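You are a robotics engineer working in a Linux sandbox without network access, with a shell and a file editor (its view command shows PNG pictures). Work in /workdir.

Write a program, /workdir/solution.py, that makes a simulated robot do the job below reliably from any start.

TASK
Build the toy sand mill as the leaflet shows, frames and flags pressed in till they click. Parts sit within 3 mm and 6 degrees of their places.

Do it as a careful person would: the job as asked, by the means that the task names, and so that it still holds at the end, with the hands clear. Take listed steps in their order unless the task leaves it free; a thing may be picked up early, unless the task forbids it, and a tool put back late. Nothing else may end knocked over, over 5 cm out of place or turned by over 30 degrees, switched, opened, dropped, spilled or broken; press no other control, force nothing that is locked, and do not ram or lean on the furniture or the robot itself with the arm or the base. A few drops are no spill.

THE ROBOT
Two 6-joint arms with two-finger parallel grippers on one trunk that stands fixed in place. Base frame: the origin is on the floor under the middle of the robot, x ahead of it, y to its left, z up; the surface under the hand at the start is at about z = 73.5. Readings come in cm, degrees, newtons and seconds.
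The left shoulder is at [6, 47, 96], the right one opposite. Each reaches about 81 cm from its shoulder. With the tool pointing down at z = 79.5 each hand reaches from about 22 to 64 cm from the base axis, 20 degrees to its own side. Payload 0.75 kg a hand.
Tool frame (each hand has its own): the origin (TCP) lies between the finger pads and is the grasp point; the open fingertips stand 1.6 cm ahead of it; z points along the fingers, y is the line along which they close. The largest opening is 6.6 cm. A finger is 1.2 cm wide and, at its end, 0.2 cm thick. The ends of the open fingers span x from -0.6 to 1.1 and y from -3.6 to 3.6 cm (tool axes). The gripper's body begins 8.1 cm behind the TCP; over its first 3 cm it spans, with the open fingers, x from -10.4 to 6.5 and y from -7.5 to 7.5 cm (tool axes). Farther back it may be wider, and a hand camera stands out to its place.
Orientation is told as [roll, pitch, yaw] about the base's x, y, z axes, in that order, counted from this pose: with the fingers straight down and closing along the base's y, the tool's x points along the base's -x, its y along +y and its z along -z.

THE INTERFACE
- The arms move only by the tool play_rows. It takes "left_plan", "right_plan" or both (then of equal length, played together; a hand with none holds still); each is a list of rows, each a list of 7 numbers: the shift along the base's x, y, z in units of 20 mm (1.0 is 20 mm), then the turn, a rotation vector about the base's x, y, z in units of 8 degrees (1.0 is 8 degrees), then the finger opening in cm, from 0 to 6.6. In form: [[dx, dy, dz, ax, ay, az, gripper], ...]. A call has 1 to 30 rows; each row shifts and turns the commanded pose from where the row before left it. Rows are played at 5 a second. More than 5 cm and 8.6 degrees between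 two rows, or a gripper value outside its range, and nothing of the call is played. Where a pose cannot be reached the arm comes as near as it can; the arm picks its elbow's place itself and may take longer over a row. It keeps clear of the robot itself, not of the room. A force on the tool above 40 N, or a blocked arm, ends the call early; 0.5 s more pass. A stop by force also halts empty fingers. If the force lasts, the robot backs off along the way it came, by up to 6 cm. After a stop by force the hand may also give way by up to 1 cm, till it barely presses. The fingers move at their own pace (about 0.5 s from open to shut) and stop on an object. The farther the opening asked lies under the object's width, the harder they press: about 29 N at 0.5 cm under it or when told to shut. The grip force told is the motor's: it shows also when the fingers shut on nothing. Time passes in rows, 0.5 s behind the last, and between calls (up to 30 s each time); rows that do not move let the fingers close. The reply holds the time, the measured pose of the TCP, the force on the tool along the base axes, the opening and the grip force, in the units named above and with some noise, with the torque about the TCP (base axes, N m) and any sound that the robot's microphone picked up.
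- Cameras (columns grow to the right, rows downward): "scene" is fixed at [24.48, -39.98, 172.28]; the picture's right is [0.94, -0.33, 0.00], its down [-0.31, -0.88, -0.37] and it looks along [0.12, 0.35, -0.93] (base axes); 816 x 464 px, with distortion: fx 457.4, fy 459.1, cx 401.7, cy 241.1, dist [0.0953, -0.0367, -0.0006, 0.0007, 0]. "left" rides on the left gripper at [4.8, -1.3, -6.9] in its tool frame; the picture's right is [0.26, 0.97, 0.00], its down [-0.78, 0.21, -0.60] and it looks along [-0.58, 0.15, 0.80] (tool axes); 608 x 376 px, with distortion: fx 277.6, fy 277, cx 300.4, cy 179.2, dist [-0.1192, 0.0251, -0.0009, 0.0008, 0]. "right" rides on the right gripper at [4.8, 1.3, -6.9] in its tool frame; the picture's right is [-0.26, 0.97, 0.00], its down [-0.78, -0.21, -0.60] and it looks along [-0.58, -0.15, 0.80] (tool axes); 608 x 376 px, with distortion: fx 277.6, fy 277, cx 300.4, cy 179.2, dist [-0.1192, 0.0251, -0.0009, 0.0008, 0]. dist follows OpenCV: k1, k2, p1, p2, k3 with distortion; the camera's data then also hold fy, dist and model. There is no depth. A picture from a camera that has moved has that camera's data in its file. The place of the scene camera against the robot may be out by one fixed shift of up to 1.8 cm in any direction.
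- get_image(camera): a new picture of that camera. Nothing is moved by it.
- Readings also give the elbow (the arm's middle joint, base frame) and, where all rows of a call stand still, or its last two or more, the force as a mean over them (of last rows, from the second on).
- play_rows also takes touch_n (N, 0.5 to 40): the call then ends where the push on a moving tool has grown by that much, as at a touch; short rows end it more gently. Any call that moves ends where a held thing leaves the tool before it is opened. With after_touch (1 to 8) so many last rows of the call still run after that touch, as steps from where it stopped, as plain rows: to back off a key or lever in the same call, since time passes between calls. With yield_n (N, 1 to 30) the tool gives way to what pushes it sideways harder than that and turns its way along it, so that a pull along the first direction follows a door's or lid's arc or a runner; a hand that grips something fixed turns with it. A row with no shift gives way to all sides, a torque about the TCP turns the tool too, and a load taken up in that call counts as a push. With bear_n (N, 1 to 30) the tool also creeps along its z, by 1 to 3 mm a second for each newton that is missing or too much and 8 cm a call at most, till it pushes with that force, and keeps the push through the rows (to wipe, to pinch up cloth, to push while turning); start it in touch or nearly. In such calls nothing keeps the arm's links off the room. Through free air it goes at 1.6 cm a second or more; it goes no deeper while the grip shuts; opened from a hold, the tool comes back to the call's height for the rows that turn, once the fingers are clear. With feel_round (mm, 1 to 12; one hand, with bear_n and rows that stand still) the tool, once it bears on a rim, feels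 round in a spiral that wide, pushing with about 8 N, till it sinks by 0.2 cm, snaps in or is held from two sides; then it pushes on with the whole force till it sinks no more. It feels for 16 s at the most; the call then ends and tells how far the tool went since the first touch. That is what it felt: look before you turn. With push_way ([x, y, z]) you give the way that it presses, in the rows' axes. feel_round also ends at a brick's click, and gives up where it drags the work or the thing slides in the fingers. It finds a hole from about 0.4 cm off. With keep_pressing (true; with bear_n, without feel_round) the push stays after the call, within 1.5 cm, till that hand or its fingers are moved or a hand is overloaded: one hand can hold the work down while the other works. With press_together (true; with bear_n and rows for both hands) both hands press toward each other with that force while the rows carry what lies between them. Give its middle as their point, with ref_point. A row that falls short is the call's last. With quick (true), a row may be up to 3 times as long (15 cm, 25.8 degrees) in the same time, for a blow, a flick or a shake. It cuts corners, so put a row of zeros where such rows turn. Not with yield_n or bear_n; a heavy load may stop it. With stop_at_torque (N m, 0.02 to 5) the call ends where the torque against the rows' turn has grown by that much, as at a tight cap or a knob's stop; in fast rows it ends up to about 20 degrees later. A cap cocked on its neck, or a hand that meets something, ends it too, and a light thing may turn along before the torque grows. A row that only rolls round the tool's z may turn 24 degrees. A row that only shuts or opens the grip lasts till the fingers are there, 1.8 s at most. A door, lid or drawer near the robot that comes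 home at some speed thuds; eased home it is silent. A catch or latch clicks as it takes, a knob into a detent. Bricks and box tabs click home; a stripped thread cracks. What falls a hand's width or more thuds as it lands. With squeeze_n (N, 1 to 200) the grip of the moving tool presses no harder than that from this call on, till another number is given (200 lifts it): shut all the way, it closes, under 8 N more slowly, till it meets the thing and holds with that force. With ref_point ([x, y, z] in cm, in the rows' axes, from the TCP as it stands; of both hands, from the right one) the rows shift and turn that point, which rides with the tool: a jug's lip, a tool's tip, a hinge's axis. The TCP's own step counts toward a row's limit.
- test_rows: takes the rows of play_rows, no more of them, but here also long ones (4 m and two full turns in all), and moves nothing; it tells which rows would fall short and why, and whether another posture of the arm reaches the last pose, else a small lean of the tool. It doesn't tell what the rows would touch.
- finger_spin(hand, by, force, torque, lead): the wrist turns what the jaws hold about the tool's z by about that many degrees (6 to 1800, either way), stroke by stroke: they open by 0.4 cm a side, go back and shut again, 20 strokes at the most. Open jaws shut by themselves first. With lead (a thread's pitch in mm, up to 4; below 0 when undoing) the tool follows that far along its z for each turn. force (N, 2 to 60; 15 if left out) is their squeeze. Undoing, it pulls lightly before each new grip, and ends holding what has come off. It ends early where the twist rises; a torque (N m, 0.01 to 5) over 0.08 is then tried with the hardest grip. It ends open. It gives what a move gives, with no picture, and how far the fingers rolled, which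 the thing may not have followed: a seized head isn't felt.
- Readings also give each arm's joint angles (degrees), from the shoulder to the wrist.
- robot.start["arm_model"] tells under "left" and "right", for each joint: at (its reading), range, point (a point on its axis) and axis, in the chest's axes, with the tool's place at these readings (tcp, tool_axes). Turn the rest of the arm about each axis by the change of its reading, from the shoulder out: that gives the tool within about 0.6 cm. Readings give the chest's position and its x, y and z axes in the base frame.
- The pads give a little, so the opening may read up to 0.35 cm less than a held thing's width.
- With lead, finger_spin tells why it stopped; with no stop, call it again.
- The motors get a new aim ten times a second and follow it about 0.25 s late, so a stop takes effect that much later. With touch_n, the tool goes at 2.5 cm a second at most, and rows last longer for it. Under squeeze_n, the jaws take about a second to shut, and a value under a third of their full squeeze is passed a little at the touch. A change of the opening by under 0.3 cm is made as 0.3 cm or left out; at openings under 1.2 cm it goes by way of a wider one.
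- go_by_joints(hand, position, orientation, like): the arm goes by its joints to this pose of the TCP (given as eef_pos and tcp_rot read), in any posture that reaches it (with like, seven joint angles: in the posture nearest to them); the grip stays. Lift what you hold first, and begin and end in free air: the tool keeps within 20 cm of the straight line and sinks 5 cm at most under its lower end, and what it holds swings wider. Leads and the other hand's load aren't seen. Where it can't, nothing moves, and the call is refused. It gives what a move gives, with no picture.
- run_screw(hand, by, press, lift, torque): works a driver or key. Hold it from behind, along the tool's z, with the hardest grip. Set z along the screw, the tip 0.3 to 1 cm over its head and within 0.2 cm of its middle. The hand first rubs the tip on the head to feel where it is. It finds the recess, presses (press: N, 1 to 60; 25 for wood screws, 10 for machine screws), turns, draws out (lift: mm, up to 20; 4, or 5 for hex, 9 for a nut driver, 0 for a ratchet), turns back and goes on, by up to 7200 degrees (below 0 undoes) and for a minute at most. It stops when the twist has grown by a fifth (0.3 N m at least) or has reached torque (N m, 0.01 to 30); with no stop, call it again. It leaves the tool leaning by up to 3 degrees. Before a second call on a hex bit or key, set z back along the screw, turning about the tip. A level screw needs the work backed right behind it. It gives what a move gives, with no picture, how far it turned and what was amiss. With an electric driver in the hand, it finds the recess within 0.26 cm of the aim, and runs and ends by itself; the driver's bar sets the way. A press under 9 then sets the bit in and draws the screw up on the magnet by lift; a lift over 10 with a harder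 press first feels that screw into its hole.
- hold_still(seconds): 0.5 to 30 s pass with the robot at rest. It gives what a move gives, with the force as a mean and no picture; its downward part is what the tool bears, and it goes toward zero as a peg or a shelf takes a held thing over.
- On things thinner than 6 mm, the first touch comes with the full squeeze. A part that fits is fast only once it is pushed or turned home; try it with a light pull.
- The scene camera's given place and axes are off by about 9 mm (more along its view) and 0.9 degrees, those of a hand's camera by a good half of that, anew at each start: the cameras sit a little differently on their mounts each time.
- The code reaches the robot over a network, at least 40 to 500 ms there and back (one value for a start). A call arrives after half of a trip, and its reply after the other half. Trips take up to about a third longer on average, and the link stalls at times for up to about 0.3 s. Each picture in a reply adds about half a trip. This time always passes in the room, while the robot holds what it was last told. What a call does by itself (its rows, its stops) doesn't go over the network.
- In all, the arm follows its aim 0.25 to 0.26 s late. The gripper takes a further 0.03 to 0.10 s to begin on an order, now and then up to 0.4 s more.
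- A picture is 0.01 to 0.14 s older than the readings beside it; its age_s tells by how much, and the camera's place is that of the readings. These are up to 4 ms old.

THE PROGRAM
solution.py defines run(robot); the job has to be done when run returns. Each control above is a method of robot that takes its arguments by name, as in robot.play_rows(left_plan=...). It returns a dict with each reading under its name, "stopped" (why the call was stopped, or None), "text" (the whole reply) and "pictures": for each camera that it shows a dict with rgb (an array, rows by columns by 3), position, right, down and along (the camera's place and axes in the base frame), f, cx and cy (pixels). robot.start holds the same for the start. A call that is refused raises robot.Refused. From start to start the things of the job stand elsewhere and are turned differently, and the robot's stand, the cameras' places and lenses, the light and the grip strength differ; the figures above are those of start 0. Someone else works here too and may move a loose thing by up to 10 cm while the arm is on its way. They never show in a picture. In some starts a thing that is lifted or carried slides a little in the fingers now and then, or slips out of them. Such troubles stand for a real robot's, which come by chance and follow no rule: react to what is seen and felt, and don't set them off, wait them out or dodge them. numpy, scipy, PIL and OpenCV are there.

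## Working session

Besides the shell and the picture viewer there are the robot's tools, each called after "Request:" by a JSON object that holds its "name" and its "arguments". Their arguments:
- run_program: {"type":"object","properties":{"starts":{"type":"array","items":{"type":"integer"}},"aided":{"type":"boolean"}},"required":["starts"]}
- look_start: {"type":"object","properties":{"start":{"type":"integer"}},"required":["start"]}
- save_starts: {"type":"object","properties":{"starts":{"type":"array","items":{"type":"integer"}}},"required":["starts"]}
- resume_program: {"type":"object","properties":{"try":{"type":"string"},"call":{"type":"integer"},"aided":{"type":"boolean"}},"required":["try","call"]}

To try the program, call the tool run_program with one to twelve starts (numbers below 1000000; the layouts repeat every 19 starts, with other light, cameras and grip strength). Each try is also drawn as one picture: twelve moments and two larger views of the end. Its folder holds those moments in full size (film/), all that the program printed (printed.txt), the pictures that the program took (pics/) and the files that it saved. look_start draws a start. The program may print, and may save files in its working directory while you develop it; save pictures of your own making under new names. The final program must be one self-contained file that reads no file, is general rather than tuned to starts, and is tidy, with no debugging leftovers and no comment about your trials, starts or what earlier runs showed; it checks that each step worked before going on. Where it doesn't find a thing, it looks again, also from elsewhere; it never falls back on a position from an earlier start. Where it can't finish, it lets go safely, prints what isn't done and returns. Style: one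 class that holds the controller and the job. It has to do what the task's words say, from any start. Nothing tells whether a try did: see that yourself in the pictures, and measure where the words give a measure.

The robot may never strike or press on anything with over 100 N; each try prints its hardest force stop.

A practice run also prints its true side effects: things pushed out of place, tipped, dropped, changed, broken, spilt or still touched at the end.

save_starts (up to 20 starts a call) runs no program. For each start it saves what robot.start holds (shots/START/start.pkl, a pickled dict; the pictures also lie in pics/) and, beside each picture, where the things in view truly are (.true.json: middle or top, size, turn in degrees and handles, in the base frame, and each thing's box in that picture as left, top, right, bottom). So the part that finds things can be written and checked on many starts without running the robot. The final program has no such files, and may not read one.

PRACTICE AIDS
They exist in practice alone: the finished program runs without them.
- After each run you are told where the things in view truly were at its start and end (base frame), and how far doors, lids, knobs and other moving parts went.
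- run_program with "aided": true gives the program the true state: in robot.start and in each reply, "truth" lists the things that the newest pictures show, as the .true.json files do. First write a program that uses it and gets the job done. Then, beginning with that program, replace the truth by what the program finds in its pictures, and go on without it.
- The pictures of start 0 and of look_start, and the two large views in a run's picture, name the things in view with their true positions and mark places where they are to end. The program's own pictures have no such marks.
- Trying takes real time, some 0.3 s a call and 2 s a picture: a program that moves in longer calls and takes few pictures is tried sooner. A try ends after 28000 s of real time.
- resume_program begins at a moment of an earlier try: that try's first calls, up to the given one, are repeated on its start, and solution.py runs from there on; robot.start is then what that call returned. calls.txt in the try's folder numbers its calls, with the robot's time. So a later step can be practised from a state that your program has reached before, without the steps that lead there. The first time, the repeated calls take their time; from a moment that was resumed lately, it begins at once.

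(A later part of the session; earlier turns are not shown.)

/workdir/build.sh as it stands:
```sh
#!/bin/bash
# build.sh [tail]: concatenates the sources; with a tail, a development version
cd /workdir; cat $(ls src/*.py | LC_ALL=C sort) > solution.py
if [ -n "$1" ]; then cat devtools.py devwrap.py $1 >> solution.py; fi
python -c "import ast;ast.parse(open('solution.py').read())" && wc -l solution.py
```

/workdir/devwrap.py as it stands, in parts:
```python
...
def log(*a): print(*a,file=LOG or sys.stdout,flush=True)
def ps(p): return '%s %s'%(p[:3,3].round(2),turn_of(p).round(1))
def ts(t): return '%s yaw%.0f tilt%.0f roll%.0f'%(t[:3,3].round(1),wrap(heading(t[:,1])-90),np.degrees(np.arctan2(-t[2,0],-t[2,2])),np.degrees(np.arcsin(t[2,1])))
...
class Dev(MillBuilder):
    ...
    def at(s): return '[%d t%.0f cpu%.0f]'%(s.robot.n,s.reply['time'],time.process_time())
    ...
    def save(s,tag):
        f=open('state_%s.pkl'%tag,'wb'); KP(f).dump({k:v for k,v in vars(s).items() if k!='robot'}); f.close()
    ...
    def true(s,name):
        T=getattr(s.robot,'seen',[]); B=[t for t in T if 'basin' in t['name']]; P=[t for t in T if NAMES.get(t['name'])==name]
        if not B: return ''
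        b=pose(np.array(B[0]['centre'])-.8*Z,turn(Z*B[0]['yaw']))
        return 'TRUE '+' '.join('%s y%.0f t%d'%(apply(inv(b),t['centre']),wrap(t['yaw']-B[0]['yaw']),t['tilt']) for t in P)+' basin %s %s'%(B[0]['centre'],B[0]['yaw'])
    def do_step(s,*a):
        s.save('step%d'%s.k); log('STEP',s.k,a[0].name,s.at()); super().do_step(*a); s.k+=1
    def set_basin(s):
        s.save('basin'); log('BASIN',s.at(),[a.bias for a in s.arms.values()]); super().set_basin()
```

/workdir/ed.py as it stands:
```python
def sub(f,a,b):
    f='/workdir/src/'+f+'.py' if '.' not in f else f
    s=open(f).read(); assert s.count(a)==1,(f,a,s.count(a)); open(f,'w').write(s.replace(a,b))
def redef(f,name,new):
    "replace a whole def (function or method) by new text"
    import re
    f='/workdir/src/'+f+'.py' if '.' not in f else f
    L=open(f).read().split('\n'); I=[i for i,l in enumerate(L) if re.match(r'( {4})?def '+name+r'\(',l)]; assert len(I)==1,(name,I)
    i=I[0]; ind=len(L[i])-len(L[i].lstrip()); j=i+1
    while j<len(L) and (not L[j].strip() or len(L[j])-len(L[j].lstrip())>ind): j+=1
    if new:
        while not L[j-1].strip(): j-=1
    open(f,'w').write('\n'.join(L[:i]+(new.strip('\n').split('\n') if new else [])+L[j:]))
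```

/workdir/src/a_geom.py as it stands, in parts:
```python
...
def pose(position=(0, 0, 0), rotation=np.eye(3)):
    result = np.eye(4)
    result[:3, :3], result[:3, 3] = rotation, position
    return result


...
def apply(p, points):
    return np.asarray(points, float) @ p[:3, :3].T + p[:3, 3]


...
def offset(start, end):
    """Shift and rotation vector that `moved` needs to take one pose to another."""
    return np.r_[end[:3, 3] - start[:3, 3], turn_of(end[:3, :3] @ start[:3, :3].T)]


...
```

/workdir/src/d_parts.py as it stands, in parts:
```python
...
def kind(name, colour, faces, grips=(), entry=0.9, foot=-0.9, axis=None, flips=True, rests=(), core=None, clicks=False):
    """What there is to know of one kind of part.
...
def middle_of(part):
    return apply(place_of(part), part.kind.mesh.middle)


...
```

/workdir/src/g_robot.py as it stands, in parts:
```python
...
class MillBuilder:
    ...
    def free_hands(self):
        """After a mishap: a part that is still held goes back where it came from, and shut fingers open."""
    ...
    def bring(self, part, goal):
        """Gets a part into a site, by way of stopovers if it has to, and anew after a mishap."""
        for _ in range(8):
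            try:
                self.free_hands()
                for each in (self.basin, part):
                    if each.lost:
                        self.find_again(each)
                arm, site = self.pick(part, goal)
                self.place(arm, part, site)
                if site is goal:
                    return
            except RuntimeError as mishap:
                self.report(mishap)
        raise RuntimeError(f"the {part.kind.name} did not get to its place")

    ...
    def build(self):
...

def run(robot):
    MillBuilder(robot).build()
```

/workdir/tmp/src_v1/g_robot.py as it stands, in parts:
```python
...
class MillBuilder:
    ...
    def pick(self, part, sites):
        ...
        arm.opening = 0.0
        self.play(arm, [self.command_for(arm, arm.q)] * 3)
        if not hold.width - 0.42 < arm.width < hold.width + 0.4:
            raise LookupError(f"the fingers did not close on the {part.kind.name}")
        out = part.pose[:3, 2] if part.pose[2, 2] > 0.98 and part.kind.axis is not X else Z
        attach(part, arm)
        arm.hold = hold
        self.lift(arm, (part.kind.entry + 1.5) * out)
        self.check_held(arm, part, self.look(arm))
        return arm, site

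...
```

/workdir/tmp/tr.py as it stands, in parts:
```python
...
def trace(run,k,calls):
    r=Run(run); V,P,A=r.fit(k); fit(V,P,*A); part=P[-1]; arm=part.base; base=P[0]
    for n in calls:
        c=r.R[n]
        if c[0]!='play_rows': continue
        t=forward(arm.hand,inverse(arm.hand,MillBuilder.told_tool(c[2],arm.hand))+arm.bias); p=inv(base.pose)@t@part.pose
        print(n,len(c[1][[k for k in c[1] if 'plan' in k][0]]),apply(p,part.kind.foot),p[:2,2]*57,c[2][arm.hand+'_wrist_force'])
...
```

```bash
cd /workdir && cat > tmp/e2.py <<'E'
import sys; sys.path.insert(0,'/workdir')
from ed import *
D='devwrap.py'
redef(D,'plan','''
    def plan(s,part,goal):
        s.save('plan%d'%s.robot.n); o=super().plan(part,goal)
        log(' plan',s.at(),part.kind.name,middle_of(part),o[0].hand,ts(o[2]),'w',o[1].width,'direct' if o[3] is goal else 'via '+ps(o[3].pose)); return o
    def creep(s,arm,tool,point):
        e0=apply(tool,point)-apply(arm.pose,point); n=s.robot.n; super().creep(arm,tool,point)
        log('   creep',s.at(),s.robot.n-n,e0,offset(arm.pose@pose(point),tool@pose(point)))
    def play(s,arm,c):
        super().play(arm,c)
        if getattr(s,'trace',None): log('     at',apply(arm.pose,s.trace[1])-apply(*s.trace))
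    def insert(s,arm,part,home,click):
        s.trace=(home,apply(part.pose,part.kind.foot))
        try: o=super().insert(arm,part,home,click)
        finally: s.trace=None
        log('  insert',s.at(),o,s.clicked)
        if not o: s.notes.append('%d:miss'%s.k)
        return o
    def report(s,x):
        log('MISHAP',s.at(),x); s.notes.append('%d:%s'%(s.k,x))
''')
redef(D,'check_held','')
redef(D,'do_step','''
    def do_step(s,*a):
        s.save('step%d'%s.k); log('STEP',s.k,a[0].name,s.at())
        try: super().do_step(*a)
        except RuntimeError as e:
            if a[0].name not in ('flag','cup','yellow wheel','purple wheel'): raise
            s.report('GIVEN UP'); s.free_hands()
            for t in [t for t in s.things if t.kind is a[0] and t.seat is None][:1]: s.things=[x for x in s.things if x is not t]
        s.k+=1
''')
sub(D,"s.k=0\n","s.k=0; s.notes=[]\n")
sub(D,"if not B: return ''","if not B: return 'ABS '+' '.join('%s y%.0f t%d'%(t['centre'],t['yaw'],t['tilt']) for t in P)")
open('t_full.py','w').write('''
def run(robot):
    cv2.setNumThreads(1); b=Dev(robot)
    try: b.build()
    except Exception: log(traceback.format_exc()); print('FAILED at step',b.k,traceback.format_exc().split('\\n')[-2])
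    log('END',b.at()); print(b.at(),'; '.join(b.notes)[:600])
''')
E
python tmp/e2.py && sed -i 's/        for _ in range(8):\n            try/XX/' src/g_robot.py && python - <<'E'
import sys; sys.path.insert(0,'/workdir')
from ed import *
sub('g_robot','''        for _ in range(8):
            try:''','''        for _ in range(5):
            try:''')
E
./build.sh t_full.py
```

```text
1860 solution.py
```

Request:
{"name": "run_program", "arguments": {"starts": [0,4,5,9,15,16], "aided": true}}

```text
start 0: the program ran to its end; ended at 260 s after 159 calls; force stops 0; side effects: none; picture: runs/014_start0/film.png
truly, at the start (base frame, cm): blue mill basin middle [46.7, -7.2, 74.3], turned -16.0 degrees; pink catch cup middle [42.4, 12.7, 75.3], turned -171.0 degrees; large yellow wheel middle [34.6, -27.7, 78.1], turned -90.0 degrees; green mill deck middle [31.9, 24.0, 75.0], turned 103.0 degrees; small purple wheel middle [44.1, -27.7, 77.4], turned -90.0 degrees; white mill deck middle [44.1, 29.7, 75.0], turned -95.0 degrees; red mill funnel middle [35.5, -39.5, 77.2], turned -90.0 degrees; yellow mill sieve middle [48.2, -40.4, 75.7], turned 5.0 degrees; tall red frame middle [53.0, 27.2, 79.6], turned -90.0 degrees; tall red frame middle [53.0, 15.6, 79.6], turned -90.0 degrees; short orange frame middle [53.0, 21.4, 78.5], turned -90.0 degrees; short orange frame middle [53.0, 9.8, 78.5], turned -90.0 degrees; green flag middle [58.4, -36.1, 74.5], turned 7.0 degrees; green flag middle [42.8, -44.4, 74.4], turned 34.0 degrees; frame board middle [44.0, 18.5, 74.5], turned -90.0 degrees; wheel board middle [44.0, -32.5, 76.0], turned -90.0 degrees
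truly, at the end (base frame, cm): blue mill basin middle [35.1, -3.9, 74.3], turned 134.0 degrees; pink catch cup middle [35.1, -3.8, 74.8], turned 131.0 degrees; large yellow wheel middle [34.6, -27.7, 78.1], turned -90.0 degrees; green mill deck middle [31.9, 24.0, 75.0], turned 103.0 degrees; small purple wheel middle [44.1, -27.7, 77.4], turned -90.0 degrees; white mill deck middle [44.1, 29.7, 75.0], turned -95.0 degrees; red mill funnel middle [35.5, -39.5, 77.2], turned -90.0 degrees; yellow mill sieve middle [48.2, -40.4, 75.7], turned 5.0 degrees; tall red frame middle [38.1, -6.9, 79.1], turned -46.0 degrees; tall red frame middle [53.1, 17.2, 79.5], turned -90.0 degrees; short orange frame middle [53.0, 21.4, 78.5], turned -90.0 degrees; short orange frame middle [53.0, 9.8, 78.5], turned -90.0 degrees; green flag middle [58.4, -36.1, 74.5], turned 7.0 degrees; green flag middle [42.8, -44.4, 74.4], turned 34.0 degrees; frame board middle [44.0, 18.5, 74.5], turned -90.0 degrees; wheel board middle [44.0, -32.5, 76.0], turned -90.0 degrees
FAILED at step 2 RuntimeError: the red frame did not get to its place
[159 t259 cpu84] 2:the red frame is not where it was; 2:the red frame is no longer where it was; 2:the red frame is no longer where it was; 2:the red frame is no longer where it was; 2:the red frame is no longer where it was

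start 4: the program ran to its end; ended at 775 s after 578 calls; force stops 0; side effects: none; picture: runs/014_start4/film.png
truly, at the start (base frame, cm): blue mill basin middle [52.5, -5.8, 74.3], turned 63.0 degrees; pink catch cup middle [45.1, 10.6, 75.3], turned 170.0 degrees; large yellow wheel middle [35.9, -28.8, 78.1], turned -91.0 degrees; green mill deck middle [35.7, 25.3, 75.0], turned 94.0 degrees; small purple wheel middle [45.4, -29.0, 77.4], turned -91.0 degrees; white mill deck middle [46.9, 34.2, 74.6], turned -26.0 degrees; red mill funnel middle [36.6, -40.6, 77.2], turned -91.0 degrees; yellow mill sieve middle [48.0, -42.2, 75.7], turned 148.0 degrees; tall red frame middle [53.0, 27.2, 79.6], turned -90.0 degrees; tall red frame middle [53.0, 15.6, 79.6], turned -90.0 degrees; short orange frame middle [53.0, 21.4, 78.5], turned -90.0 degrees; short orange frame middle [53.0, 9.8, 78.5], turned -90.0 degrees; green flag middle [62.8, -35.3, 73.9], turned 174.0 degrees; green flag middle [55.1, -39.1, 78.9], turned -91.0 degrees; frame board middle [44.0, 18.5, 74.5], turned -90.0 degrees; wheel board middle [45.2, -33.8, 76.0], turned -91.0 degrees
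truly, at the end (base frame, cm): blue mill basin middle [37.8, -5.6, 74.3], turned 133.0 degrees; pink catch cup middle [37.9, -5.7, 74.8], turned 166.0 degrees; large yellow wheel middle [37.8, -5.6, 79.3], turned -47.0 degrees; green mill deck middle [37.9, -5.6, 83.7], turned 133.0 degrees; small purple wheel middle [37.9, -5.5, 87.2], turned -47.0 degrees; white mill deck middle [37.9, -5.7, 90.7], turned -47.0 degrees; red mill funnel middle [37.9, -5.6, 92.8], turned -23.0 degrees; yellow mill sieve middle [37.9, -5.6, 96.0], turned -127.0 degrees; tall red frame middle [40.7, -8.7, 79.1], turned -47.0 degrees; tall red frame middle [34.9, -2.6, 79.1], turned -47.0 degrees; short orange frame middle [40.8, -8.7, 87.2], turned -47.0 degrees; short orange frame middle [35.0, -2.6, 87.2], turned -46.0 degrees; green flag middle [40.2, -8.0, 94.7], turned 130.0 degrees; green flag middle [34.4, -1.9, 94.7], turned 131.0 degrees; wheel board middle [44.8, -33.9, 76.0], turned -92.0 degrees; frame board middle [43.5, 18.7, 74.5], turned -89.0 degrees
[578 t775 cpu133] 8:miss

start 5: the program ran to its end; ended at 1047 s after 862 calls; force stops 0; side effects: none; picture: runs/014_start5/film.png
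truly, at the start (base frame, cm): blue mill basin middle [39.8, -10.7, 74.3], turned -77.0 degrees; pink catch cup middle [36.4, 4.9, 75.3], turned -131.0 degrees; large yellow wheel middle [29.2, -35.7, 78.1], turned -90.0 degrees; green mill deck middle [26.3, 19.1, 75.0], turned -94.0 degrees; small purple wheel middle [38.7, -35.6, 77.4], turned -90.0 degrees; white mill deck middle [35.3, 18.5, 75.0], turned -94.0 degrees; red mill funnel middle [30.3, -47.5, 77.2], turned -90.0 degrees; yellow mill sieve middle [40.2, -53.2, 75.4], turned -133.0 degrees; tall red frame middle [45.6, 21.9, 79.6], turned -94.0 degrees; tall red frame middle [44.7, 10.3, 79.6], turned -94.0 degrees; short orange frame middle [45.1, 16.1, 78.5], turned -94.0 degrees; short orange frame middle [44.3, 4.6, 78.5], turned -94.0 degrees; green flag middle [52.6, -46.0, 74.6], turned 7.0 degrees; green flag middle [49.9, -51.1, 74.6], turned 3.0 degrees; wheel board middle [38.7, -40.4, 76.0], turned -90.0 degrees; frame board middle [35.9, 13.9, 74.5], turned -94.0 degrees
truly, at the end (base frame, cm): blue mill basin middle [34.3, -7.6, 74.3], turned -46.0 degrees; pink catch cup middle [34.3, -7.6, 74.8], turned -86.0 degrees; large yellow wheel middle [34.3, -7.7, 79.3], turned -45.0 degrees; green mill deck middle [34.3, -7.6, 83.7], turned -46.0 degrees; small purple wheel middle [34.2, -7.6, 87.2], turned -45.0 degrees; white mill deck middle [34.3, -7.5, 90.7], turned -46.0 degrees; red mill funnel middle [34.3, -7.4, 92.8], turned -15.0 degrees; yellow mill sieve middle [34.3, -7.3, 96.0], turned 62.0 degrees; tall red frame middle [37.2, -10.6, 79.1], turned -46.0 degrees; tall red frame middle [31.4, -4.6, 79.1], turned -46.0 degrees; short orange frame middle [37.3, -10.6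, 87.2], turned -46.0 degrees; short orange frame middle [31.4, -4.6, 87.2], turned -46.0 degrees; green flag middle [37.9, -11.2, 94.7], turned -48.0 degrees; green flag middle [32.1, -5.2, 94.7], turned -46.0 degrees; wheel board middle [38.7, -40.5, 76.0], turned -90.0 degrees; frame board middle [35.5, 14.3, 74.5], turned -94.0 degrees
[862 t1047 cpu150] 0:miss; 2:miss; 2:miss; 2:miss; 2:miss; 2:miss; 2:miss; 2:the red frame does not go in; 5:miss; 8:the white deck is no longer where it was; 8:miss; 8:miss; 8:miss; 9:miss; 9:miss; 9:miss; 9:miss; 9:miss; 10:miss

start 9: the program ran to its end; ended at 1039 s after 714 calls; force stops 1, the hardest at 40 N; side effects: none; picture: runs/014_start9/film.png
truly, at the start (base frame, cm): blue mill basin middle [54.7, -6.8, 74.3], turned 151.0 degrees; pink catch cup middle [31.8, 8.0, 75.3], turned 138.0 degrees; large yellow wheel middle [34.6, -27.7, 78.1], turned -90.0 degrees; green mill deck middle [33.1, 25.5, 75.0], turned 83.0 degrees; small purple wheel middle [44.1, -27.7, 77.4], turned -90.0 degrees; white mill deck middle [47.9, 35.1, 74.6], turned -81.0 degrees; red mill funnel middle [59.4, -37.2, 75.9], turned -149.0 degrees; yellow mill sieve middle [45.0, -45.0, 75.5], turned -74.0 degrees; tall red frame middle [53.0, 27.2, 79.6], turned -90.0 degrees; tall red frame middle [53.0, 15.6, 79.6], turned -90.0 degrees; short orange frame middle [53.0, 21.4, 78.5], turned -90.0 degrees; short orange frame middle [53.0, 9.8, 78.5], turned -90.0 degrees; green flag middle [57.8, -32.3, 74.5], turned 167.0 degrees; green flag middle [37.6, -48.4, 74.2], turned -112.0 degrees; frame board middle [44.0, 18.5, 74.5], turned -90.0 degrees; wheel board middle [44.0, -32.5, 76.0], turned -90.0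 degrees
truly, at the end (base frame, cm): blue mill basin middle [35.6, -4.3, 74.3], turned 135.0 degrees; pink catch cup middle [35.7, -4.3, 74.8], turned 64.0 degrees; large yellow wheel middle [35.6, -4.3, 79.3], turned -45.0 degrees; green mill deck middle [35.7, -4.2, 83.7], turned 135.0 degrees; small purple wheel middle [35.5, -4.2, 87.2], turned -45.0 degrees; white mill deck middle [35.7, -4.2, 90.7], turned -45.0 degrees; red mill funnel middle [35.7, -4.2, 92.8], turned -145.0 degrees; yellow mill sieve middle [35.7, -4.0, 96.0], turned 120.0 degrees; tall red frame middle [38.6, -7.2, 79.1], turned -45.0 degrees; tall red frame middle [32.7, -1.3, 79.1], turned -45.0 degrees; short orange frame middle [38.6, -7.2, 87.2], turned -45.0 degrees; short orange frame middle [32.7, -1.2, 87.2], turned -45.0 degrees; green flag middle [32.0, -0.6, 94.7], turned 136.0 degrees; green flag middle [38.0, -6.5, 94.7], turned 134.0 degrees; wheel board middle [43.7, -32.6, 76.0], turned -90.0 degrees; frame board middle [43.4, 18.9, 74.5], turned -89.0 degrees
[714 t1039 cpu185] 5:miss; 9:the right arm stopped short: stopped in row 5 (right hand): the force on the tool passed its limit at 40 N (the readings are from after the stop); the commanded pose is now the measured one; 9:the flag sits in the fingers so that it cannot be put in; 9:miss; 11:the funnel is in the way of the fingers; 11:the funnel is in the way of the fingers

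start 15: the program ran to its end; ended at 1076 s after 748 calls; force stops 0; side effects: none; picture: runs/014_start15/film.png
truly, at the start (base frame, cm): blue mill basin middle [44.9, -0.9, 74.3], turned 116.0 degrees; pink catch cup middle [38.5, 14.5, 75.3], turned -88.0 degrees; large yellow wheel middle [34.6, -22.7, 78.1], turned -90.0 degrees; green mill deck middle [39.3, 34.7, 75.0], turned -65.0 degrees; small purple wheel middle [44.1, -22.7, 77.4], turned -90.0 degrees; white mill deck middle [54.3, 39.9, 74.1], turned -5.0 degrees; red mill funnel middle [35.5, -34.5, 77.2], turned -90.0 degrees; yellow mill sieve middle [36.5, -44.0, 74.8], turned -40.0 degrees; tall red frame middle [53.0, 32.2, 79.6], turned -90.0 degrees; tall red frame middle [53.0, 20.6, 79.6], turned -90.0 degrees; short orange frame middle [53.0, 26.4, 78.5], turned -90.0 degrees; short orange frame middle [53.0, 14.8, 78.5], turned -90.0 degrees; green flag middle [62.9, -25.0, 73.9], turned 33.0 degrees; green flag middle [45.3, -35.2, 74.8], turned -112.0 degrees; frame board middle [44.0, 23.5, 74.5], turned -90.0 degrees; wheel board middle [44.0, -27.5, 76.0], turned -90.0 degrees
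truly, at the end (base frame, cm): blue mill basin middle [36.2, -4.7, 74.3], turned 135.0 degrees; large yellow wheel middle [36.1, -4.7, 79.3], turned -45.0 degrees; green mill deck middle [36.2, -4.6, 83.7], turned -45.0 degrees; small purple wheel middle [36.2, -4.6, 87.2], turned -46.0 degrees; white mill deck middle [36.2, -4.6, 90.7], turned -45.0 degrees; red mill funnel middle [36.3, -4.6, 92.8], turned -17.0 degrees; yellow mill sieve middle [36.4, -4.5, 96.0], turned 19.0 degrees; tall red frame middle [39.1, -7.7, 79.1], turned -45.0 degrees; tall red frame middle [33.2, -1.7, 79.1], turned -45.0 degrees; short orange frame middle [39.2, -7.6, 87.2], turned -46.0 degrees; short orange frame middle [33.3, -1.6, 87.2], turned -45.0 degrees; green flag middle [62.9, -25.0, 73.9], turned 33.0 degrees; green flag middle [32.5, -0.9, 94.7], turned 136.0 degrees; wheel board middle [43.9, -27.6, 76.0], turned -90.0 degrees; frame board middle [43.5, 23.8, 74.5], turned -90.0 degrees
[748 t1076 cpu131] 0:the right arm stopped short: out of reach; 0:the right arm stopped short: out of reach; 0:the right arm stopped short: out of reach; 0:the right arm stopped short: out of reach; 0:the right arm stopped short: out of reach; 0:GIVEN UP; 2:miss; 2:miss; 2:miss; 5:miss; 5:miss; 9:miss; 9:miss; 9:miss; 10:the flag cannot be taken to its place from where it seems to lie; 10:the flag cannot be taken to its place from where it seems to lie; 10:the flag cannot be taken to its place from where it seems to lie; 10:the flag cannot be taken to its place from where it seems to lie; 10:the flag cannot be t

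start 16: the program ran to its end; ended at 990 s after 655 calls; force stops 0; side effects: none; picture: runs/014_start16/film.png
truly, at the start (base frame, cm): blue mill basin middle [47.0, -2.7, 74.3], turned 145.0 degrees; pink catch cup middle [37.4, 14.8, 75.3], turned 145.0 degrees; large yellow wheel middle [35.5, -22.6, 78.1], turned -89.0 degrees; green mill deck middle [33.9, 38.8, 74.8], turned -68.0 degrees; small purple wheel middle [45.0, -22.4, 77.4], turned -89.0 degrees; white mill deck middle [45.2, 32.4, 75.0], turned 105.0 degrees; red mill funnel middle [37.0, -38.7, 76.9], turned -173.0 degrees; yellow mill sieve middle [50.2, -44.0, 74.8], turned -100.0 degrees; tall red frame middle [52.9, 32.9, 79.6], turned -93.0 degrees; tall red frame middle [52.3, 21.4, 79.6], turned -93.0 degrees; short orange frame middle [52.6, 27.2, 78.5], turned -93.0 degrees; short orange frame middle [52.1, 15.6, 78.5], turned -93.0 degrees; green flag middle [62.1, -38.9, 73.9], turned 176.0 degrees; green flag middle [46.4, -31.5, 74.8], turned -117.0 degrees; frame board middle [43.5, 24.7, 74.5], turned -93.0 degrees; wheel board middle [45.1, -27.2, 76.0], turned -89.0 degrees
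truly, at the end (base frame, cm): blue mill basin middle [36.3, -4.9, 74.3], turned 136.0 degrees; pink catch cup middle [36.4, -5.0, 74.8], turned -177.0 degrees; large yellow wheel middle [36.3, -5.0, 79.3], turned 136.0 degrees; green mill deck middle [36.4, -4.9, 83.7], turned -44.0 degrees; small purple wheel middle [36.5, -4.9, 87.2], turned -45.0 degrees; white mill deck middle [36.4, -4.8, 90.7], turned 136.0 degrees; red mill funnel middle [36.4, -4.7, 92.8], turned -116.0 degrees; yellow mill sieve middle [36.6, -4.6, 96.0], turned -56.0 degrees; tall red frame middle [39.3, -7.8, 79.1], turned -44.0 degrees; tall red frame middle [33.3, -2.0, 79.1], turned -44.0 degrees; short orange frame middle [33.4, -1.9, 87.2], turned -44.0 degrees; short orange frame middle [39.4, -7.8, 87.2], turned -45.0 degrees; green flag middle [62.1, -38.9, 73.9], turned 176.0 degrees; green flag middle [32.6, -1.2, 94.7], turned 137.0 degrees; frame board middle [42.9, 25.0, 74.5], turned -93.0 degrees; wheel board middle [45.0, -27.3, 76.0], turned -89.0 degrees
[655 t990 cpu180] 9:the flag sits in the fingers so that it cannot be put in; 9:miss; 9:miss; 9:miss; 9:miss; 9:miss; 10:the flag is in the way of the fingers; 10:the flag is no longer where it was; 10:the flag is no longer where it was; 10:the flag is no longer where it was; 10:the flag is no longer where it was; 10:GIVEN UP
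```

```bash
cd /workdir; sed -n '/^STEP 1 /,/^STEP 3 /p' runs/014_start0/log.txt | cut -c1-150 | head -80
```

```text
STEP 1 red frame [90 t153 cpu68]
 plan [90 t153 cpu68] red frame [53.02 27.38 79.36] left [53.  27.3 82.7] yaw-89 tilt20 roll0 w 4.4 direct
  travel [91 t158 cpu69] l [50.4 30.4 89.3] yaw-59 tilt-0 roll0 q [ 20.  28.  82.  -0.  70. -39.] err 0.4 0.2
  fit#11 red frame  s0.69 n88 [-0.19  0.16  0.13  0.14  0.43  0.08] | views [0.69]
  fit#12 red frame  s0.69 n86 [-0.19  0.15  0.13  0.14  0.44  0.12] | views [0.69]
  travel [93 t161 cpu69] l [52.2 27.4 87.5] yaw-89 tilt20 roll-0 q [ 16.  31.  83.  21.  62. -83.] err 0.0 0.5
  fit#13 red frame  s0.81 n261 [ 0.06 -0.1   0.03 -0.34 -0.22  0.1 ] | views [0.71 0.87]
    nudge [ 0.03  0.07 -0.05 -0.22 -0.23  0.12]
    nudge [ 0.19 -0.01  0.07 -0.34 -0.6   0.12]
    nudge [-0.1   0.07 -0.14 -0.18 -0.01  0.09]
    nudge [ 0.11 -0.06  0.11 -0.4  -0.42 -0.34]
    nudge [-0.02 -0.07  0.11 -0.4  -0.22 -0.2 ]
  fit#14 red frame held s0.81 n142 [-0.04  0.07 -0.1   0.79  0.34  0.25] | views [0.81]
  travel [105 t181 cpu70] l [36.6 -6.5 85.6] yaw-44 tilt20 roll1 q [62. 48. 57. -7. 56. 20.] err 0.3 0.6
  travel [106 t184 cpu70] r [ 33.3 -18.7  85.2] yaw75 tilt30 roll0 q [ 37.   9. 129.  45.  25. -76.] err 0.4 0.8
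  fit#15 red frame held s0.85 n242 [ 0.01  0.   -0.   -0.12  0.03 -0.09] | base s0.98 [ 0.01 -0.01 -0.01  0.08 -0.09 -0.01] | views [0.93 0.89]
    nudge [-0.11 -0.07  0.01  0.28 -0.05  0.18]
  fit#16 red frame held s0.89 n252 [0.01 0.   0.   0.01 0.07 0.04] | base s0.98 [ 0.01  0.02 -0.01 -0.17  0.16 -0.03] | views [0.92 0.92]
    nudge [-0.08 -0.05  0.08  0.56  0.31  0.21]
     at [-0.15 -0.17  1.23]
     at [ 0.   -0.05  1.02]
     at [ 0.02 -0.05  1.  ]
     at [ 0.06 -0.12  1.07]
   creep [116 t192 cpu71] 4 [ 0.5  -0.33 -0.15] [-0.    0.03 -0.02  0.86  0.46  0.27]
     at [ 0.1  -0.13  0.65]
     at [ 0.16 -0.26  0.3 ]
     at [ 0.12 -0.24  0.13]
   push [119 t196 cpu71] [-0. -0. -3.] [-0.03  0.03  0.13 -0.07  0.06 -0.12] [4.8, -9.6, 10.1] w 4.29
  !! [120 t197 cpu71] ['heard: snap']
     at [ 0.03 -0.1   0.03]
   push [120 t197 cpu71] [-0. -0. -8.] [-0.09  0.15  0.03  0.14  0.27 -0.13] [1.2, -1.1, 12.2] w 4.29
     at [-0.03 -0.02  0.03]
   push [121 t199 cpu71] [0. 0. 0.] [-0.04  0.05  0.    0.2   0.08 -0.18] [-2.3, 3.5, -0.5] w 4.29
  insert [121 t199 cpu71] True True
  fit#17 red frame  s0.86 n216 [-0.03 -0.    0.    0.09  0.05 -0.4 ] | base s0.98 [-0.01  0.09 -0.04  0.08 -0.27 -0.25] | views [0.87 0.92]
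 placed [125 t203 cpu71] red frame [0.03 0.42] [-4.23 -0.    1.6 ] [ 0.1  0.  -0.4] TRUE [-4.24 -0.07  5.6 ] y-180 t0 [  2.67 -27.61   6.  ] y136 t20 
STEP 2 red frame [125 t203 cpu71]
 plan [125 t203 cpu72] red frame [52.99 15.81 79.51] left [53.  15.5 82.8] yaw-90 tilt-0 roll0 w 4.4 direct
  travel [126 t207 cpu72] l [50.3 18.8 89.5] yaw-60 tilt-0 roll0 q [ 32.  39.  63.  -0.  78. -27.] err 0.3 0.6
  fit#18 red frame  s0.13 n16 [-0.12  0.08 -0.22 -4.68  1.44  1.77] | views [0.13]
  fit#19 red frame  s0.16 n21 [-0.08  0.09 -0.21  0.25  1.64  1.4 ] | views [0.16]
MISHAP [127 t207 cpu72] the red frame is not where it was
  travel [128 t210 cpu73] l [42.7 19.6 97.7] yaw-34 tilt-0 roll0 q [37. 20. 77.  0. 82.  3.] err 0.3 0.3
  travel [130 t212 cpu73] l [44.   9.5 97.7] yaw21 tilt-0 roll0 q [45. 39. 47. -0. 94. 66.] err 0.1 0.3
  search red frame ('m0.76 d0.33', array([53.18, 17.4 , 79.34]), 20)
 plan [131 t212 cpu75] red frame [53.18 17.4  79.34] left [53.2 18.2 82.5] yaw-90 tilt15 roll-1 w 4.4 direct
  travel [132 t217 cpu75] l [50.5 20.4 89.3] yaw-60 tilt-0 roll0 q [ 30.  37.  67.   1.  76. -30.] err 0.3 0.5
  fit#20 red frame  s0.64 n84 [-0.04  0.07  0.11 -0.17 -0.52  0.34] | views [0.64]
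  fit#21 red frame  s0.62 n81 [-0.04  0.07  0.12 -0.21 -0.53  0.33] | views [0.62]
  travel [134 t220 cpu75] l [52.5 18.4 87.2] yaw-90 tilt15 roll0 q [ 27.  39.  69.  15.  66. -68.] err 0.2 0.2
  fit#22 red frame  s0.57 n149 [-0.07 -0.44  0.19 -3.36  0.46  0.32] | views [0.68 0.47]
MISHAP [135 t220 cpu75] the red frame is no longer where it was
  travel [136 t223 cpu76] l [42.7 20.6 97.7] yaw-32 tilt-0 roll0 q [36. 20. 79.  0. 82.  3.] err 0.2 0.3
  travel [138 t225 cpu76] l [44.2 10.5 97.7] yaw23 tilt-0 roll0 q [44. 37. 50. -0. 93. 66.] err 0.2 0.3
  search red frame ('m0.76 d0.30', array([53.12, 17.35, 79.41]), 20)
 plan [139 t225 cpu78] red frame [53.12 17.35 79.41] left [53.2 18.1 82.6] yaw-90 tilt15 roll-1 w 4.4 direct
  travel [140 t230 cpu78] l [50.5 20.4 89.4] yaw-60 tilt-0 roll0 q [ 30.  37.  67.   0.  76. -29.] err 0.3 0.5
  fit#23 red frame  s0.68 n83 [-0.25  0.14  0.17  0.04 -0.18 -0.98] | views [0.68]
  fit#24 red frame  s0.67 n83 [-0.29  0.14  0.17  0.04  0.04 -1.09] | views [0.67]
  travel [142 t233 cpu78] l [52.4 18.4 87.4] yaw-91 tilt15 roll0 q [ 27.  39.  68.  15.  67. -69.] err 0.1 0.4
  fit#25 red frame  s0.56 n160 [ 0.09 -0.1  -0.11  0.05  0.14  1.02] | views [0.69 0.46]
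MISHAP [143 t233 cpu78] the red frame is no longer where it was
  travel [144 t236 cpu79] l [42.7 20.8 97.7] yaw-32 tilt-0 roll0 q [35. 19. 79.  0. 82.  3.] err 0.2 0.3
  travel [146 t239 cpu79] l [44.2 10.7 97.7] yaw23 tilt-0 roll0 q [44. 37. 50. -0. 93. 66.] err 0.2 0.3
  search red frame ('m0.74 d0.31', array([53.15, 17.36, 79.4 ]), 20)
 plan [147 t239 cpu81] red frame [53.15 17.36 79.4 ] left [53.2 18.2 82.6] yaw-90 tilt15 roll-1 w 4.4 direct
  travel [148 t244 cpu81] l [50.5 20.4 89.3] yaw-60 tilt-0 roll0 q [ 30.  37.  67.   0.  77. -29.] err 0.3 0.4
  fit#26 red frame  s0.71 n92 [-0.14  0.14  0.21  0.14  0.29 -0.49] | views [0.71]
  fit#27 red frame  s0.70 n93 [-0.17  0.16  0.26  0.14  0.38 -0.57] | views [0.7]
  travel [150 t246 cpu81] l [52.4 18.4 87.3] yaw-90 tilt15 roll-0 q [ 27.  39.  69.  14.  66. -68.] err 0.1 0.4
  fit#28 red frame  s0.56 n151 [ 0.12 -0.07 -0.06  0.02 -0.28  0.66] | views [0.7  0.44]
MISHAP [151 t246 cpu81] the red frame is no longer where it was
  travel [152 t249 cpu82] l [42.7 20.8 97.7] yaw-32 tilt-0 roll0 q [35. 19. 80.  0. 81.  3.] err 0.2 0.2
  travel [154 t252 cpu82] l [44.2 10.8 97.7] yaw23 tilt-0 roll0 q [44. 37. 50. -0. 93. 66.] err 0.2 0.4
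  search red frame ('m0.75 d0.30', array([53.13, 17.37, 79.37]), 20)
 plan [155 t252 cpu83] red frame [53.13 17.37 79.37] left [53.2 18.2 82.6] yaw-90 tilt15 roll-1 w 4.4 direct
  travel [156 t257 cpu84] l [50.5 20.4 89.3] yaw-60 tilt-0 roll0 q [ 30.  37.  67.   0.  76. -30.] err 0.3 0.5
  fit#29 red frame  s0.69 n86 [-0.39  0.14  0.2   0.16  0.44 -1.28] | views [0.69]
  fit#30 red frame  s0.65 n83 [-0.4   0.17  0.26  0.11  0.33 -1.35] | views [0.65]
  travel [158 t259 cpu84] l [52.4 18.5 87.4] yaw-91 tilt15 roll-0 q [ 27.  39.  69.  15.  67. -69.] err 0.2 0.6
```

```bash
cd /workdir && for s in 4 5 9 15 16; do echo == $s; grep -h '^ placed' runs/014_start$s/log.txt | sed 's/ basin \[.*//; s/\[[0-9]* t[0-9]* cpu[0-9]*\]//' | tr -s ' ' | cut -c8-170; done
```

```text
== 4
 
 cup [0.16 0.16] [-0.13 0.09 0.45] [ 0. 0.2 -134.3] TRUE [-0.07 0.07 1.3 ] y32 t0
 red frame [0.04 0.28] [-4.24 -0. 1.57] [-0. 0. 0.3] TRUE [-4.24 0.07 5.6 ] y-180 t0 [ 3.56 -25.4 6.1 ] y136 t0
 red frame [0.04 0.42] [4.18 0. 1.57] [-0. 0. 0.4] TRUE [-4.17 -0.07 5.6 ] y-180 t0 [4.17 0.07 5.6 ] y-180 t0
 yellow wheel [0.1 3.03] [0.1 0.05 5.81] [-15.6 -2.7 0.6] TRUE [0. 0. 5.8] y-180 t11
 green deck [0.07 0.38] [ 0.05 -0.03 9.65] [ 0.1 -0.1 -0.1] TRUE [ 0.07 -0.07 10.2 ] y0 t0
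 orange frame [0.02 0.28] [-4.22 0.03 10.83] [-0.2 0.3 0.1] TRUE [-4.24 -0.01 13.7 ] y-180 t0 [ 0.75 -21.48 5. ] y138 t0
 orange frame [0. 0.35] [ 4.23 0.01 10.83] [ 0.2 -0. 0.3] TRUE [-4.17 -0. 13.7 ] y-180 t0 [ 4.17 0. 13.7 ] y-180 t0
 purple wheel [0.17 2.69] [ 0.14 -0.01 13.72] [ 3.8 3. -178.4] TRUE [ 0.07 0.07 13.7 ] y-179 t11
 white deck [0.28 0.68] [-0.13 0.21 16.73] [-0.2 -0.2 0.4] TRUE [-0.07 0.07 17.2 ] y-180 t0
 flag [0.09 2.19] [ 4.16 -0.06 17.82] [-0.9 0.9 -2.3] TRUE [-38.7 1.9 0.4] y41 t93 [ 5.17 -0.17 21.2 ] y-2 t0
 flag [0.33 1.68] [10.03 -4.2 1.78] [-1.5 -0.3 -0.7] TRUE [-36.28 9.63 5.4 ] y-162 t0 [ 5.17 -0.17 21.2 ] y-2 t0
 flag [0.03 2.3 ] [-4.24 -0.06 17.83] [-0.2 0.2 -1.7] TRUE [-3.32 -0.19 21.2 ] y-3 t0 [ 5.02 -0.04 21.2 ] y-2 t0
 funnel [0.01 1.2 ] [-0.02 0.01 17.81] [ -0.6 -0.1 -59.2] TRUE [-0.14 -0. 19.3 ] y-156 t0
 sieve [0.03 0.64] [ 0.04 -0. 21.83] [ 0.4 0.5 -45.2] TRUE [-0.07 -0.07 22.5 ] y100 t0
== 5
 
 cup [0.15 0.44] [-0.01 0.15 0.43] [ 0.4 -0.3 89.4] TRUE [-0.07 0.21 1.3 ] y-43 t3
 red frame [0.14 0.76] [ 4.24 -0.06 1.67] [ 0.9 -0.7 179.8] TRUE [4.45 0.07 5.3 ] y-1 t3 [-5.16 19.16 5.6 ] y-49 t0
 red frame [2. 0.29] [-0.37 0.36 6.59] [176.3 -1.6 6.3] TRUE [ 4.46 -0.01 5.3 ] y-1 t3 [-4.72 1. 7.7 ] y0 t2
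 red frame [0.14 0.2 ] [45.2 10.57 75.73] [ 0.7 -0.3 86. ] TRUE [ 4.46 -0.01 5.3 ] y-1 t3 [-4.72 1. 7.7 ] y0 t2
 red frame [0.05 0.47] [-4.19 -0.01 1.58] [ 0.1 -0.7 179.9] TRUE [4.24 0. 5.6 ] y-1 t0 [-4.17 0.07 5.6 ] y0 t0
 yellow wheel [0.05 1.28] [-0.01 -0.05 5.82] [ -1. -27.9 -177.1] TRUE [0. 0. 5.8] y0 t11
 green deck [0.05 0.24] [-0. -0.09 9.63] [ 0.2 -0.2 179.6] TRUE [ 0. 0. 10.2] y0 t0
 orange frame [0.03 0.31] [ 4.19 -0.04 10.79] [ 0.5 -0.3 179.7] TRUE [ 4.17 0. 13.7 ] y-1 t0 [-1.97 15.81 5. ] y-48 t0
 orange frame [0.02 0.33] [-4.2 0. 10.84] [ 0.1 -0.3 179.9] TRUE [ 4.17 0. 13.7 ] y0 t0 [-4.17 -0. 13.7 ] y0 t0
 purple wheel [0.11 0.16] [-0.03 0.06 13.69] [ -0.1 23.4 -178.1] TRUE [-0.14 -0. 13.7 ] y0 t11
 white deck [0.11 0.27] [-0.04 -0.05 16.67] [ 0.1 0.2 179.8] TRUE [ 0. 0. 17.2] y0 t0
 flag [0.24 0.67] [10.13 -4.14 2.32] [ 0.6 -0.4 -135.3] TRUE [ 36.63 -16.05 5.4 ] y-89 t0 [ 42.13 -18.85 1.1 ] y49 t90
 flag [0.04 1.49] [ 4.14 0.03 17.87] [ 0.4 -0.2 1.6] TRUE [ 5.02 0.07 21.2 ] y-3 t0 [ 41.72 -19.8 1.1 ] y47 t90
 flag [0.03 0.25] [-4.21 0.07 17.83] [-0.1 0.2 -0.2] TRUE [ 5.16 0.02 21.2 ] y-3 t0 [-3.18 0.02 21.2 ] y0 t0
 funnel [0.08 1.39] [-0.12 0.05 17.82] [ 1.1 -0.7 121.3] TRUE [-0.07 0.07 19.3 ] y31 t0
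 sieve [0.1 0.12] [-0.14 0.16 21.81] [ 0.1 0.1 -119.4] TRUE [-0.22 0.21 22.5 ] y108 t0
== 9
 
 cup [0.14 0.27] [-0.13 -0.04 0.43] [ 0.4 0. 149. ] TRUE [-0.14 0. 1.3 ] y-70 t0
 red frame [0.05 0.4 ] [-4.23 0.01 1.59] [-0.4 -0. 0.1] TRUE [-4.17 -0.07 5.6 ] y-180 t0 [ 1.7 -26.59 6.1 ] y135 t0
 red frame [0.03 0.57] [4.18 0. 1.59] [-0. -0.1 0.6] TRUE [-4.24 0. 5.6 ] y-180 t0 [4.24 0. 5.6 ] y-179 t0
 yellow wheel [0.12 1.01] [-0.02 0.09 5.87] [ 0.4 1.1 -0.3] TRUE [-0.07 0.07 5.8 ] y-180 t11
 green deck [0.04 0.52] [ 0.03 -0.02 9.64] [ 0.1 0.2 -0.1] TRUE [-0. 0. 10.2] y-1 t0
 orange frame [0.05 1.31] [-4.13 0.03 10.77] [-0.8 -1. 0.3] TRUE [-4.24 -0.14 13.7 ] y-180 t0 [ -2.19 -22.27 5. ] y136 t0
 orange frame [0.04 0.44] [ 4.22 -0.01 10.78] [-0.3 0.1 0.3] TRUE [-4.17 -0.07 13.7 ] y-180 t0 [ 4.24 -0. 13.7 ] y-180 t0
 purple wheel [0.24 0.45] [ 0.21 0.04 13.7 ] [16. -0.4 0.3] TRUE [ 0.14 -0. 13.7 ] y-179 t11
 white deck [0.13 0.32] [ 0.02 0.1 16.68] [-0.2 -0.2 0.1] TRUE [ 0.07 -0.07 17.2 ] y-180 t0
 flag [4.72 3.87] [-1.38 -0.04 2.32] [121.9 69.5 63.5] TRUE [-36.42 10.25 10.4 ] y-92 t1 [-32.6 29.77 0.7 ] y113 t73
 flag [0.37 0.65] [ 60.19 -28.82 74.29] [ 51.1 95.2 -137.2] TRUE [-36.42 10.25 10.4 ] y-92 t1 [-32.6 29.77 0.7 ] y113 t73
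 flag [ 8.05 113.19] [-1.36 -0.03 2.54] [105.1 86.2 54. ] TRUE [-35.36 3.68 3.1 ] y19 t84 [-32.6 29.77 0.7 ] y113 t73
 flag [0.19 0.62] [ 60.28 -28.48 74.25] [ -30.2 -109.9 121.2] TRUE [-35.36 3.68 3.1 ] y19 t84 [-32.6 29.77 0.7 ] y113 t73
 flag [0.51 2.07] [10.01 -3.94 1.74] [-1.9 0.1 -0.7] TRUE [-36.42 9.55 5.4 ] y-136 t0 [-32.6 29.77 0.7 ] y113 t73
 flag [0.05 1.43] [ 4.19 -0.02 17.85] [-0. 0.3 1. ] TRUE [ 5.16 -0.07 21.2 ] y0 t0 [-32.6 29.77 0.7 ] y113 t73
 flag [0.29 4.87] [10.04 -4.17 2.09] [ -2.7 5.6 -135.2] TRUE [ 5.16 -0.07 21.2 ] y0 t0 [-36.77 9.62 5.4 ] y-154 t0
 flag [0.05 3.08] [-4.25 -0.07 17.84] [-0. 0.7 -2.8] TRUE [ 5.16 -0.07 21.2 ] y1 t0 [-3.32 -0.21 21.2 ] y-1 t0
 funnel [0.04 0.52] [ 0.02 -0.06 17.81] [ -0.4 0.2 133.9] TRUE [ 0. -0.14 19.3 ] y81 t0
 sieve [0.05 0.23] [ 0.1 -0.13 21.8 ] [ 0.2 0.1 59.5] TRUE [ 0.14 -0.28 22.5 ] y-15 t0
== 15
 
 cup [2.7 0.59] [0.7 0. 2.51] [ -17.6 -168.8 1.4] TRUE [ 10.96 -15.49 3.7 ] y137 t0
 cup [0.14 0.19] [39.22 14.49 74.53] [ 0.1 -0.4 -45.1] TRUE [ 10.96 -15.49 3.7 ] y137 t0
 cup [2.85 0.39] [0.37 0.01 2.47] [ 5.5 -170.7 -0.1] TRUE [ 11.24 -15.49 3.6 ] y95 t0
 cup [0.22 0.67] [39.33 14.37 74.52] [ -0.6 -0.3 -30.4] TRUE [ 11.24 -15.49 3.6 ] y95 t0
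 cup [2.97 0.4 ] [0.34 0. 2.41] [ -17.4 -169.7 1.3] TRUE [ 10.96 -15.63 3.6 ] y113 t1
 cup [0.22 0.55] [39.5 14.2 74.53] [ -0.6 -0.2 -15.4] TRUE [ 10.96 -15.63 3.6 ] y113 t1
 cup [2.89 0.47] [0.64 0.02 2.45] [ -44.1 -164.4 4.9] TRUE [ 10.68 -15.49 3.7 ] y132 t1
 cup [0.16 0.61] [39.59 14.11 74.5 ] [ -0.6 -0.4 -29.8] TRUE [ 10.68 -15.49 3.7 ] y132 t1
 cup [2.84 0.67] [ 0.65 -0. 2.41] [ -19.2 -168.9 1.3] TRUE [ 10.75 -15.56 3.6 ] y117 t1
 cup [0.09 0.17] [39.64 14.13 74.5 ] [ -0.1 -0.2 -44.9] TRUE [ 10.75 -15.56 3.6 ] y117 t1
 red frame [0.03 0.55] [-4.21 -0.01 1.59] [ 0.3 0.2 -0.4] TRUE [-4.24 -0. 5.6 ] y-180 t0 [ 5.3 -29.91 6.1 ] y135 t0
 red frame [0.01 0.4 ] [4.21 0.01 1.61] [ 0.1 -0.4 0.1] TRUE [-4.17 0. 5.6 ] y-180 t0 [ 4.17 -0. 5.6 ] y-180 t0
 yellow wheel [0.11 0.59] [-0.08 0.06 5.8 ] [1.2 0.6 0.4] TRUE [0.07 0.07 5.8 ] y-180 t17
 green deck [0.09 0.44] [-0.05 0.1 9.64] [-0.4 -0.2 0.4] TRUE [-0.14 0. 10.2 ] y-179 t0
 orange frame [0.02 0.53] [-4.19 0.01 10.83] [-0.4 0.1 -0.5] TRUE [-4.17 -0.07 13.7 ] y179 t0 [ 2.12 -25.74 5. ] y136 t0
 orange frame [0.01 0.56] [ 4.23 -0.04 10.83] [ 0. -0.2 0.6] TRUE [-4.17 -0.07 13.7 ] y179 t0 [ 4.17 -0.07 13.7 ] y-180 t0
 purple wheel [0.15 0.7 ] [ 0.05 -0.07 13.71] [-14.3 -0.7 0.1] TRUE [ 0.07 -0.07 13.7 ] y179 t3
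 white deck [0.08 0.65] [-0.08 -0.04 16.66] [-0.2 0.1 -0.6] TRUE [-0.07 -0.07 17.2 ] y179 t0
 flag [0.05 1. ] [ 4.25 -0.03 17.79] [-0.1 -0.4 1. ] TRUE [-33.23 -4.53 0.4 ] y-102 t93 [ 5.23 -0.14 21.2 ] y1 t0
 funnel [0.06 0.92] [ 0.04 0.03 17.83] [ -0.4 -0.7 -58.9] TRUE [ 0.07 0.07 19.3 ] y-153 t0
 sieve [0.13 0.44] [ 0.01 -0.18 21.82] [ -0. 0.5 -74.4] TRUE [ 0. -0.28 22.5 ] y-116 t0
== 16
 
 cup [0.13 0.07] [-0.13 0.01 0.43] [ 0.1 0. -89.7] TRUE [-0.07 0.07 1.3 ] y48 t0
 red frame [0.05 0.37] [-4.23 0.01 1.6 ] [-0.2 -0.2 0.2] TRUE [-4.24 -0.07 5.6 ] y-180 t0 [ 7.16 -29.58 6.1 ] y134 t0
 red frame [0.03 0.13] [ 4.17 -0. 1.59] [0.1 0. 0.1] TRUE [-4.24 -0.07 5.6 ] y-180 t0 [4.17 0. 5.6 ] y-180 t0
 yellow wheel [0.06 0.12] [-0.08 0.13 5.81] [ 0.2 -52.3 -172.1] TRUE [-0.07 0.07 5.8 ] y0 t48
 green deck [0.04 0.15] [-0.01 0.06 9.64] [-0.3 0.1 -0. ] TRUE [ 0. 0. 10.2] y179 t0
 orange frame [0.03 0.22] [-4.18 0. 10.81] [-0.2 0.1 -0.1] TRUE [ 10.44 -34.13 5. ] y131 t0 [-4.17 0. 13.7 ] y179 t0
 orange frame [0.02 0.33] [ 4.21 -0.01 10.8 ] [-0. -0.1 0.2] TRUE [ 4.1 -0.07 13.7 ] y179 t0 [-4.24 -0.07 13.7 ] y179 t0
 purple wheel [0.27 0.8 ] [-0.22 0.06 13.68] [ -0.7 1.5 -179.6] TRUE [-0.07 0.07 13.7 ] y-179 t3
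 white deck [0.12 0.34] [ 0.05 0.03 16.68] [-0.1 0.1 0.1] TRUE [ 0. 0. 17.2] y0 t0
 flag [ 37.95 127.36] [-1.11 -0.05 2.31] [-99.3 84.1 -58.8] TRUE [-42.18 6.54 0.4 ] y40 t93 [-25.82 11.91 3.8 ] y107 t90
 flag [0.24 1.14] [ 50.83 -31.69 75.03] [ 64.8 -89.4 -91.4] TRUE [-42.18 6.54 0.4 ] y40 t93 [-25.82 11.91 3.8 ] y107 t90
 flag [0.05 0.25] [ 4.22 -0.04 17.81] [ 0. -0.2 -0.2] TRUE [-42.18 6.54 0.4 ] y40 t93 [ 5.23 -0.09 21.2 ] y0 t0
 funnel [0.06 0.95] [ 0.02 0.03 17.87] [ 0.4 -1. -77.2] TRUE [ 0. 0. 19.3] y107 t0
 sieve [0.18 0.56] [-0.04 -0.25 21.84] [ -0.5 0.4 -90.6] TRUE [-0.01 -0.42 22.5 ] y168 t0
```

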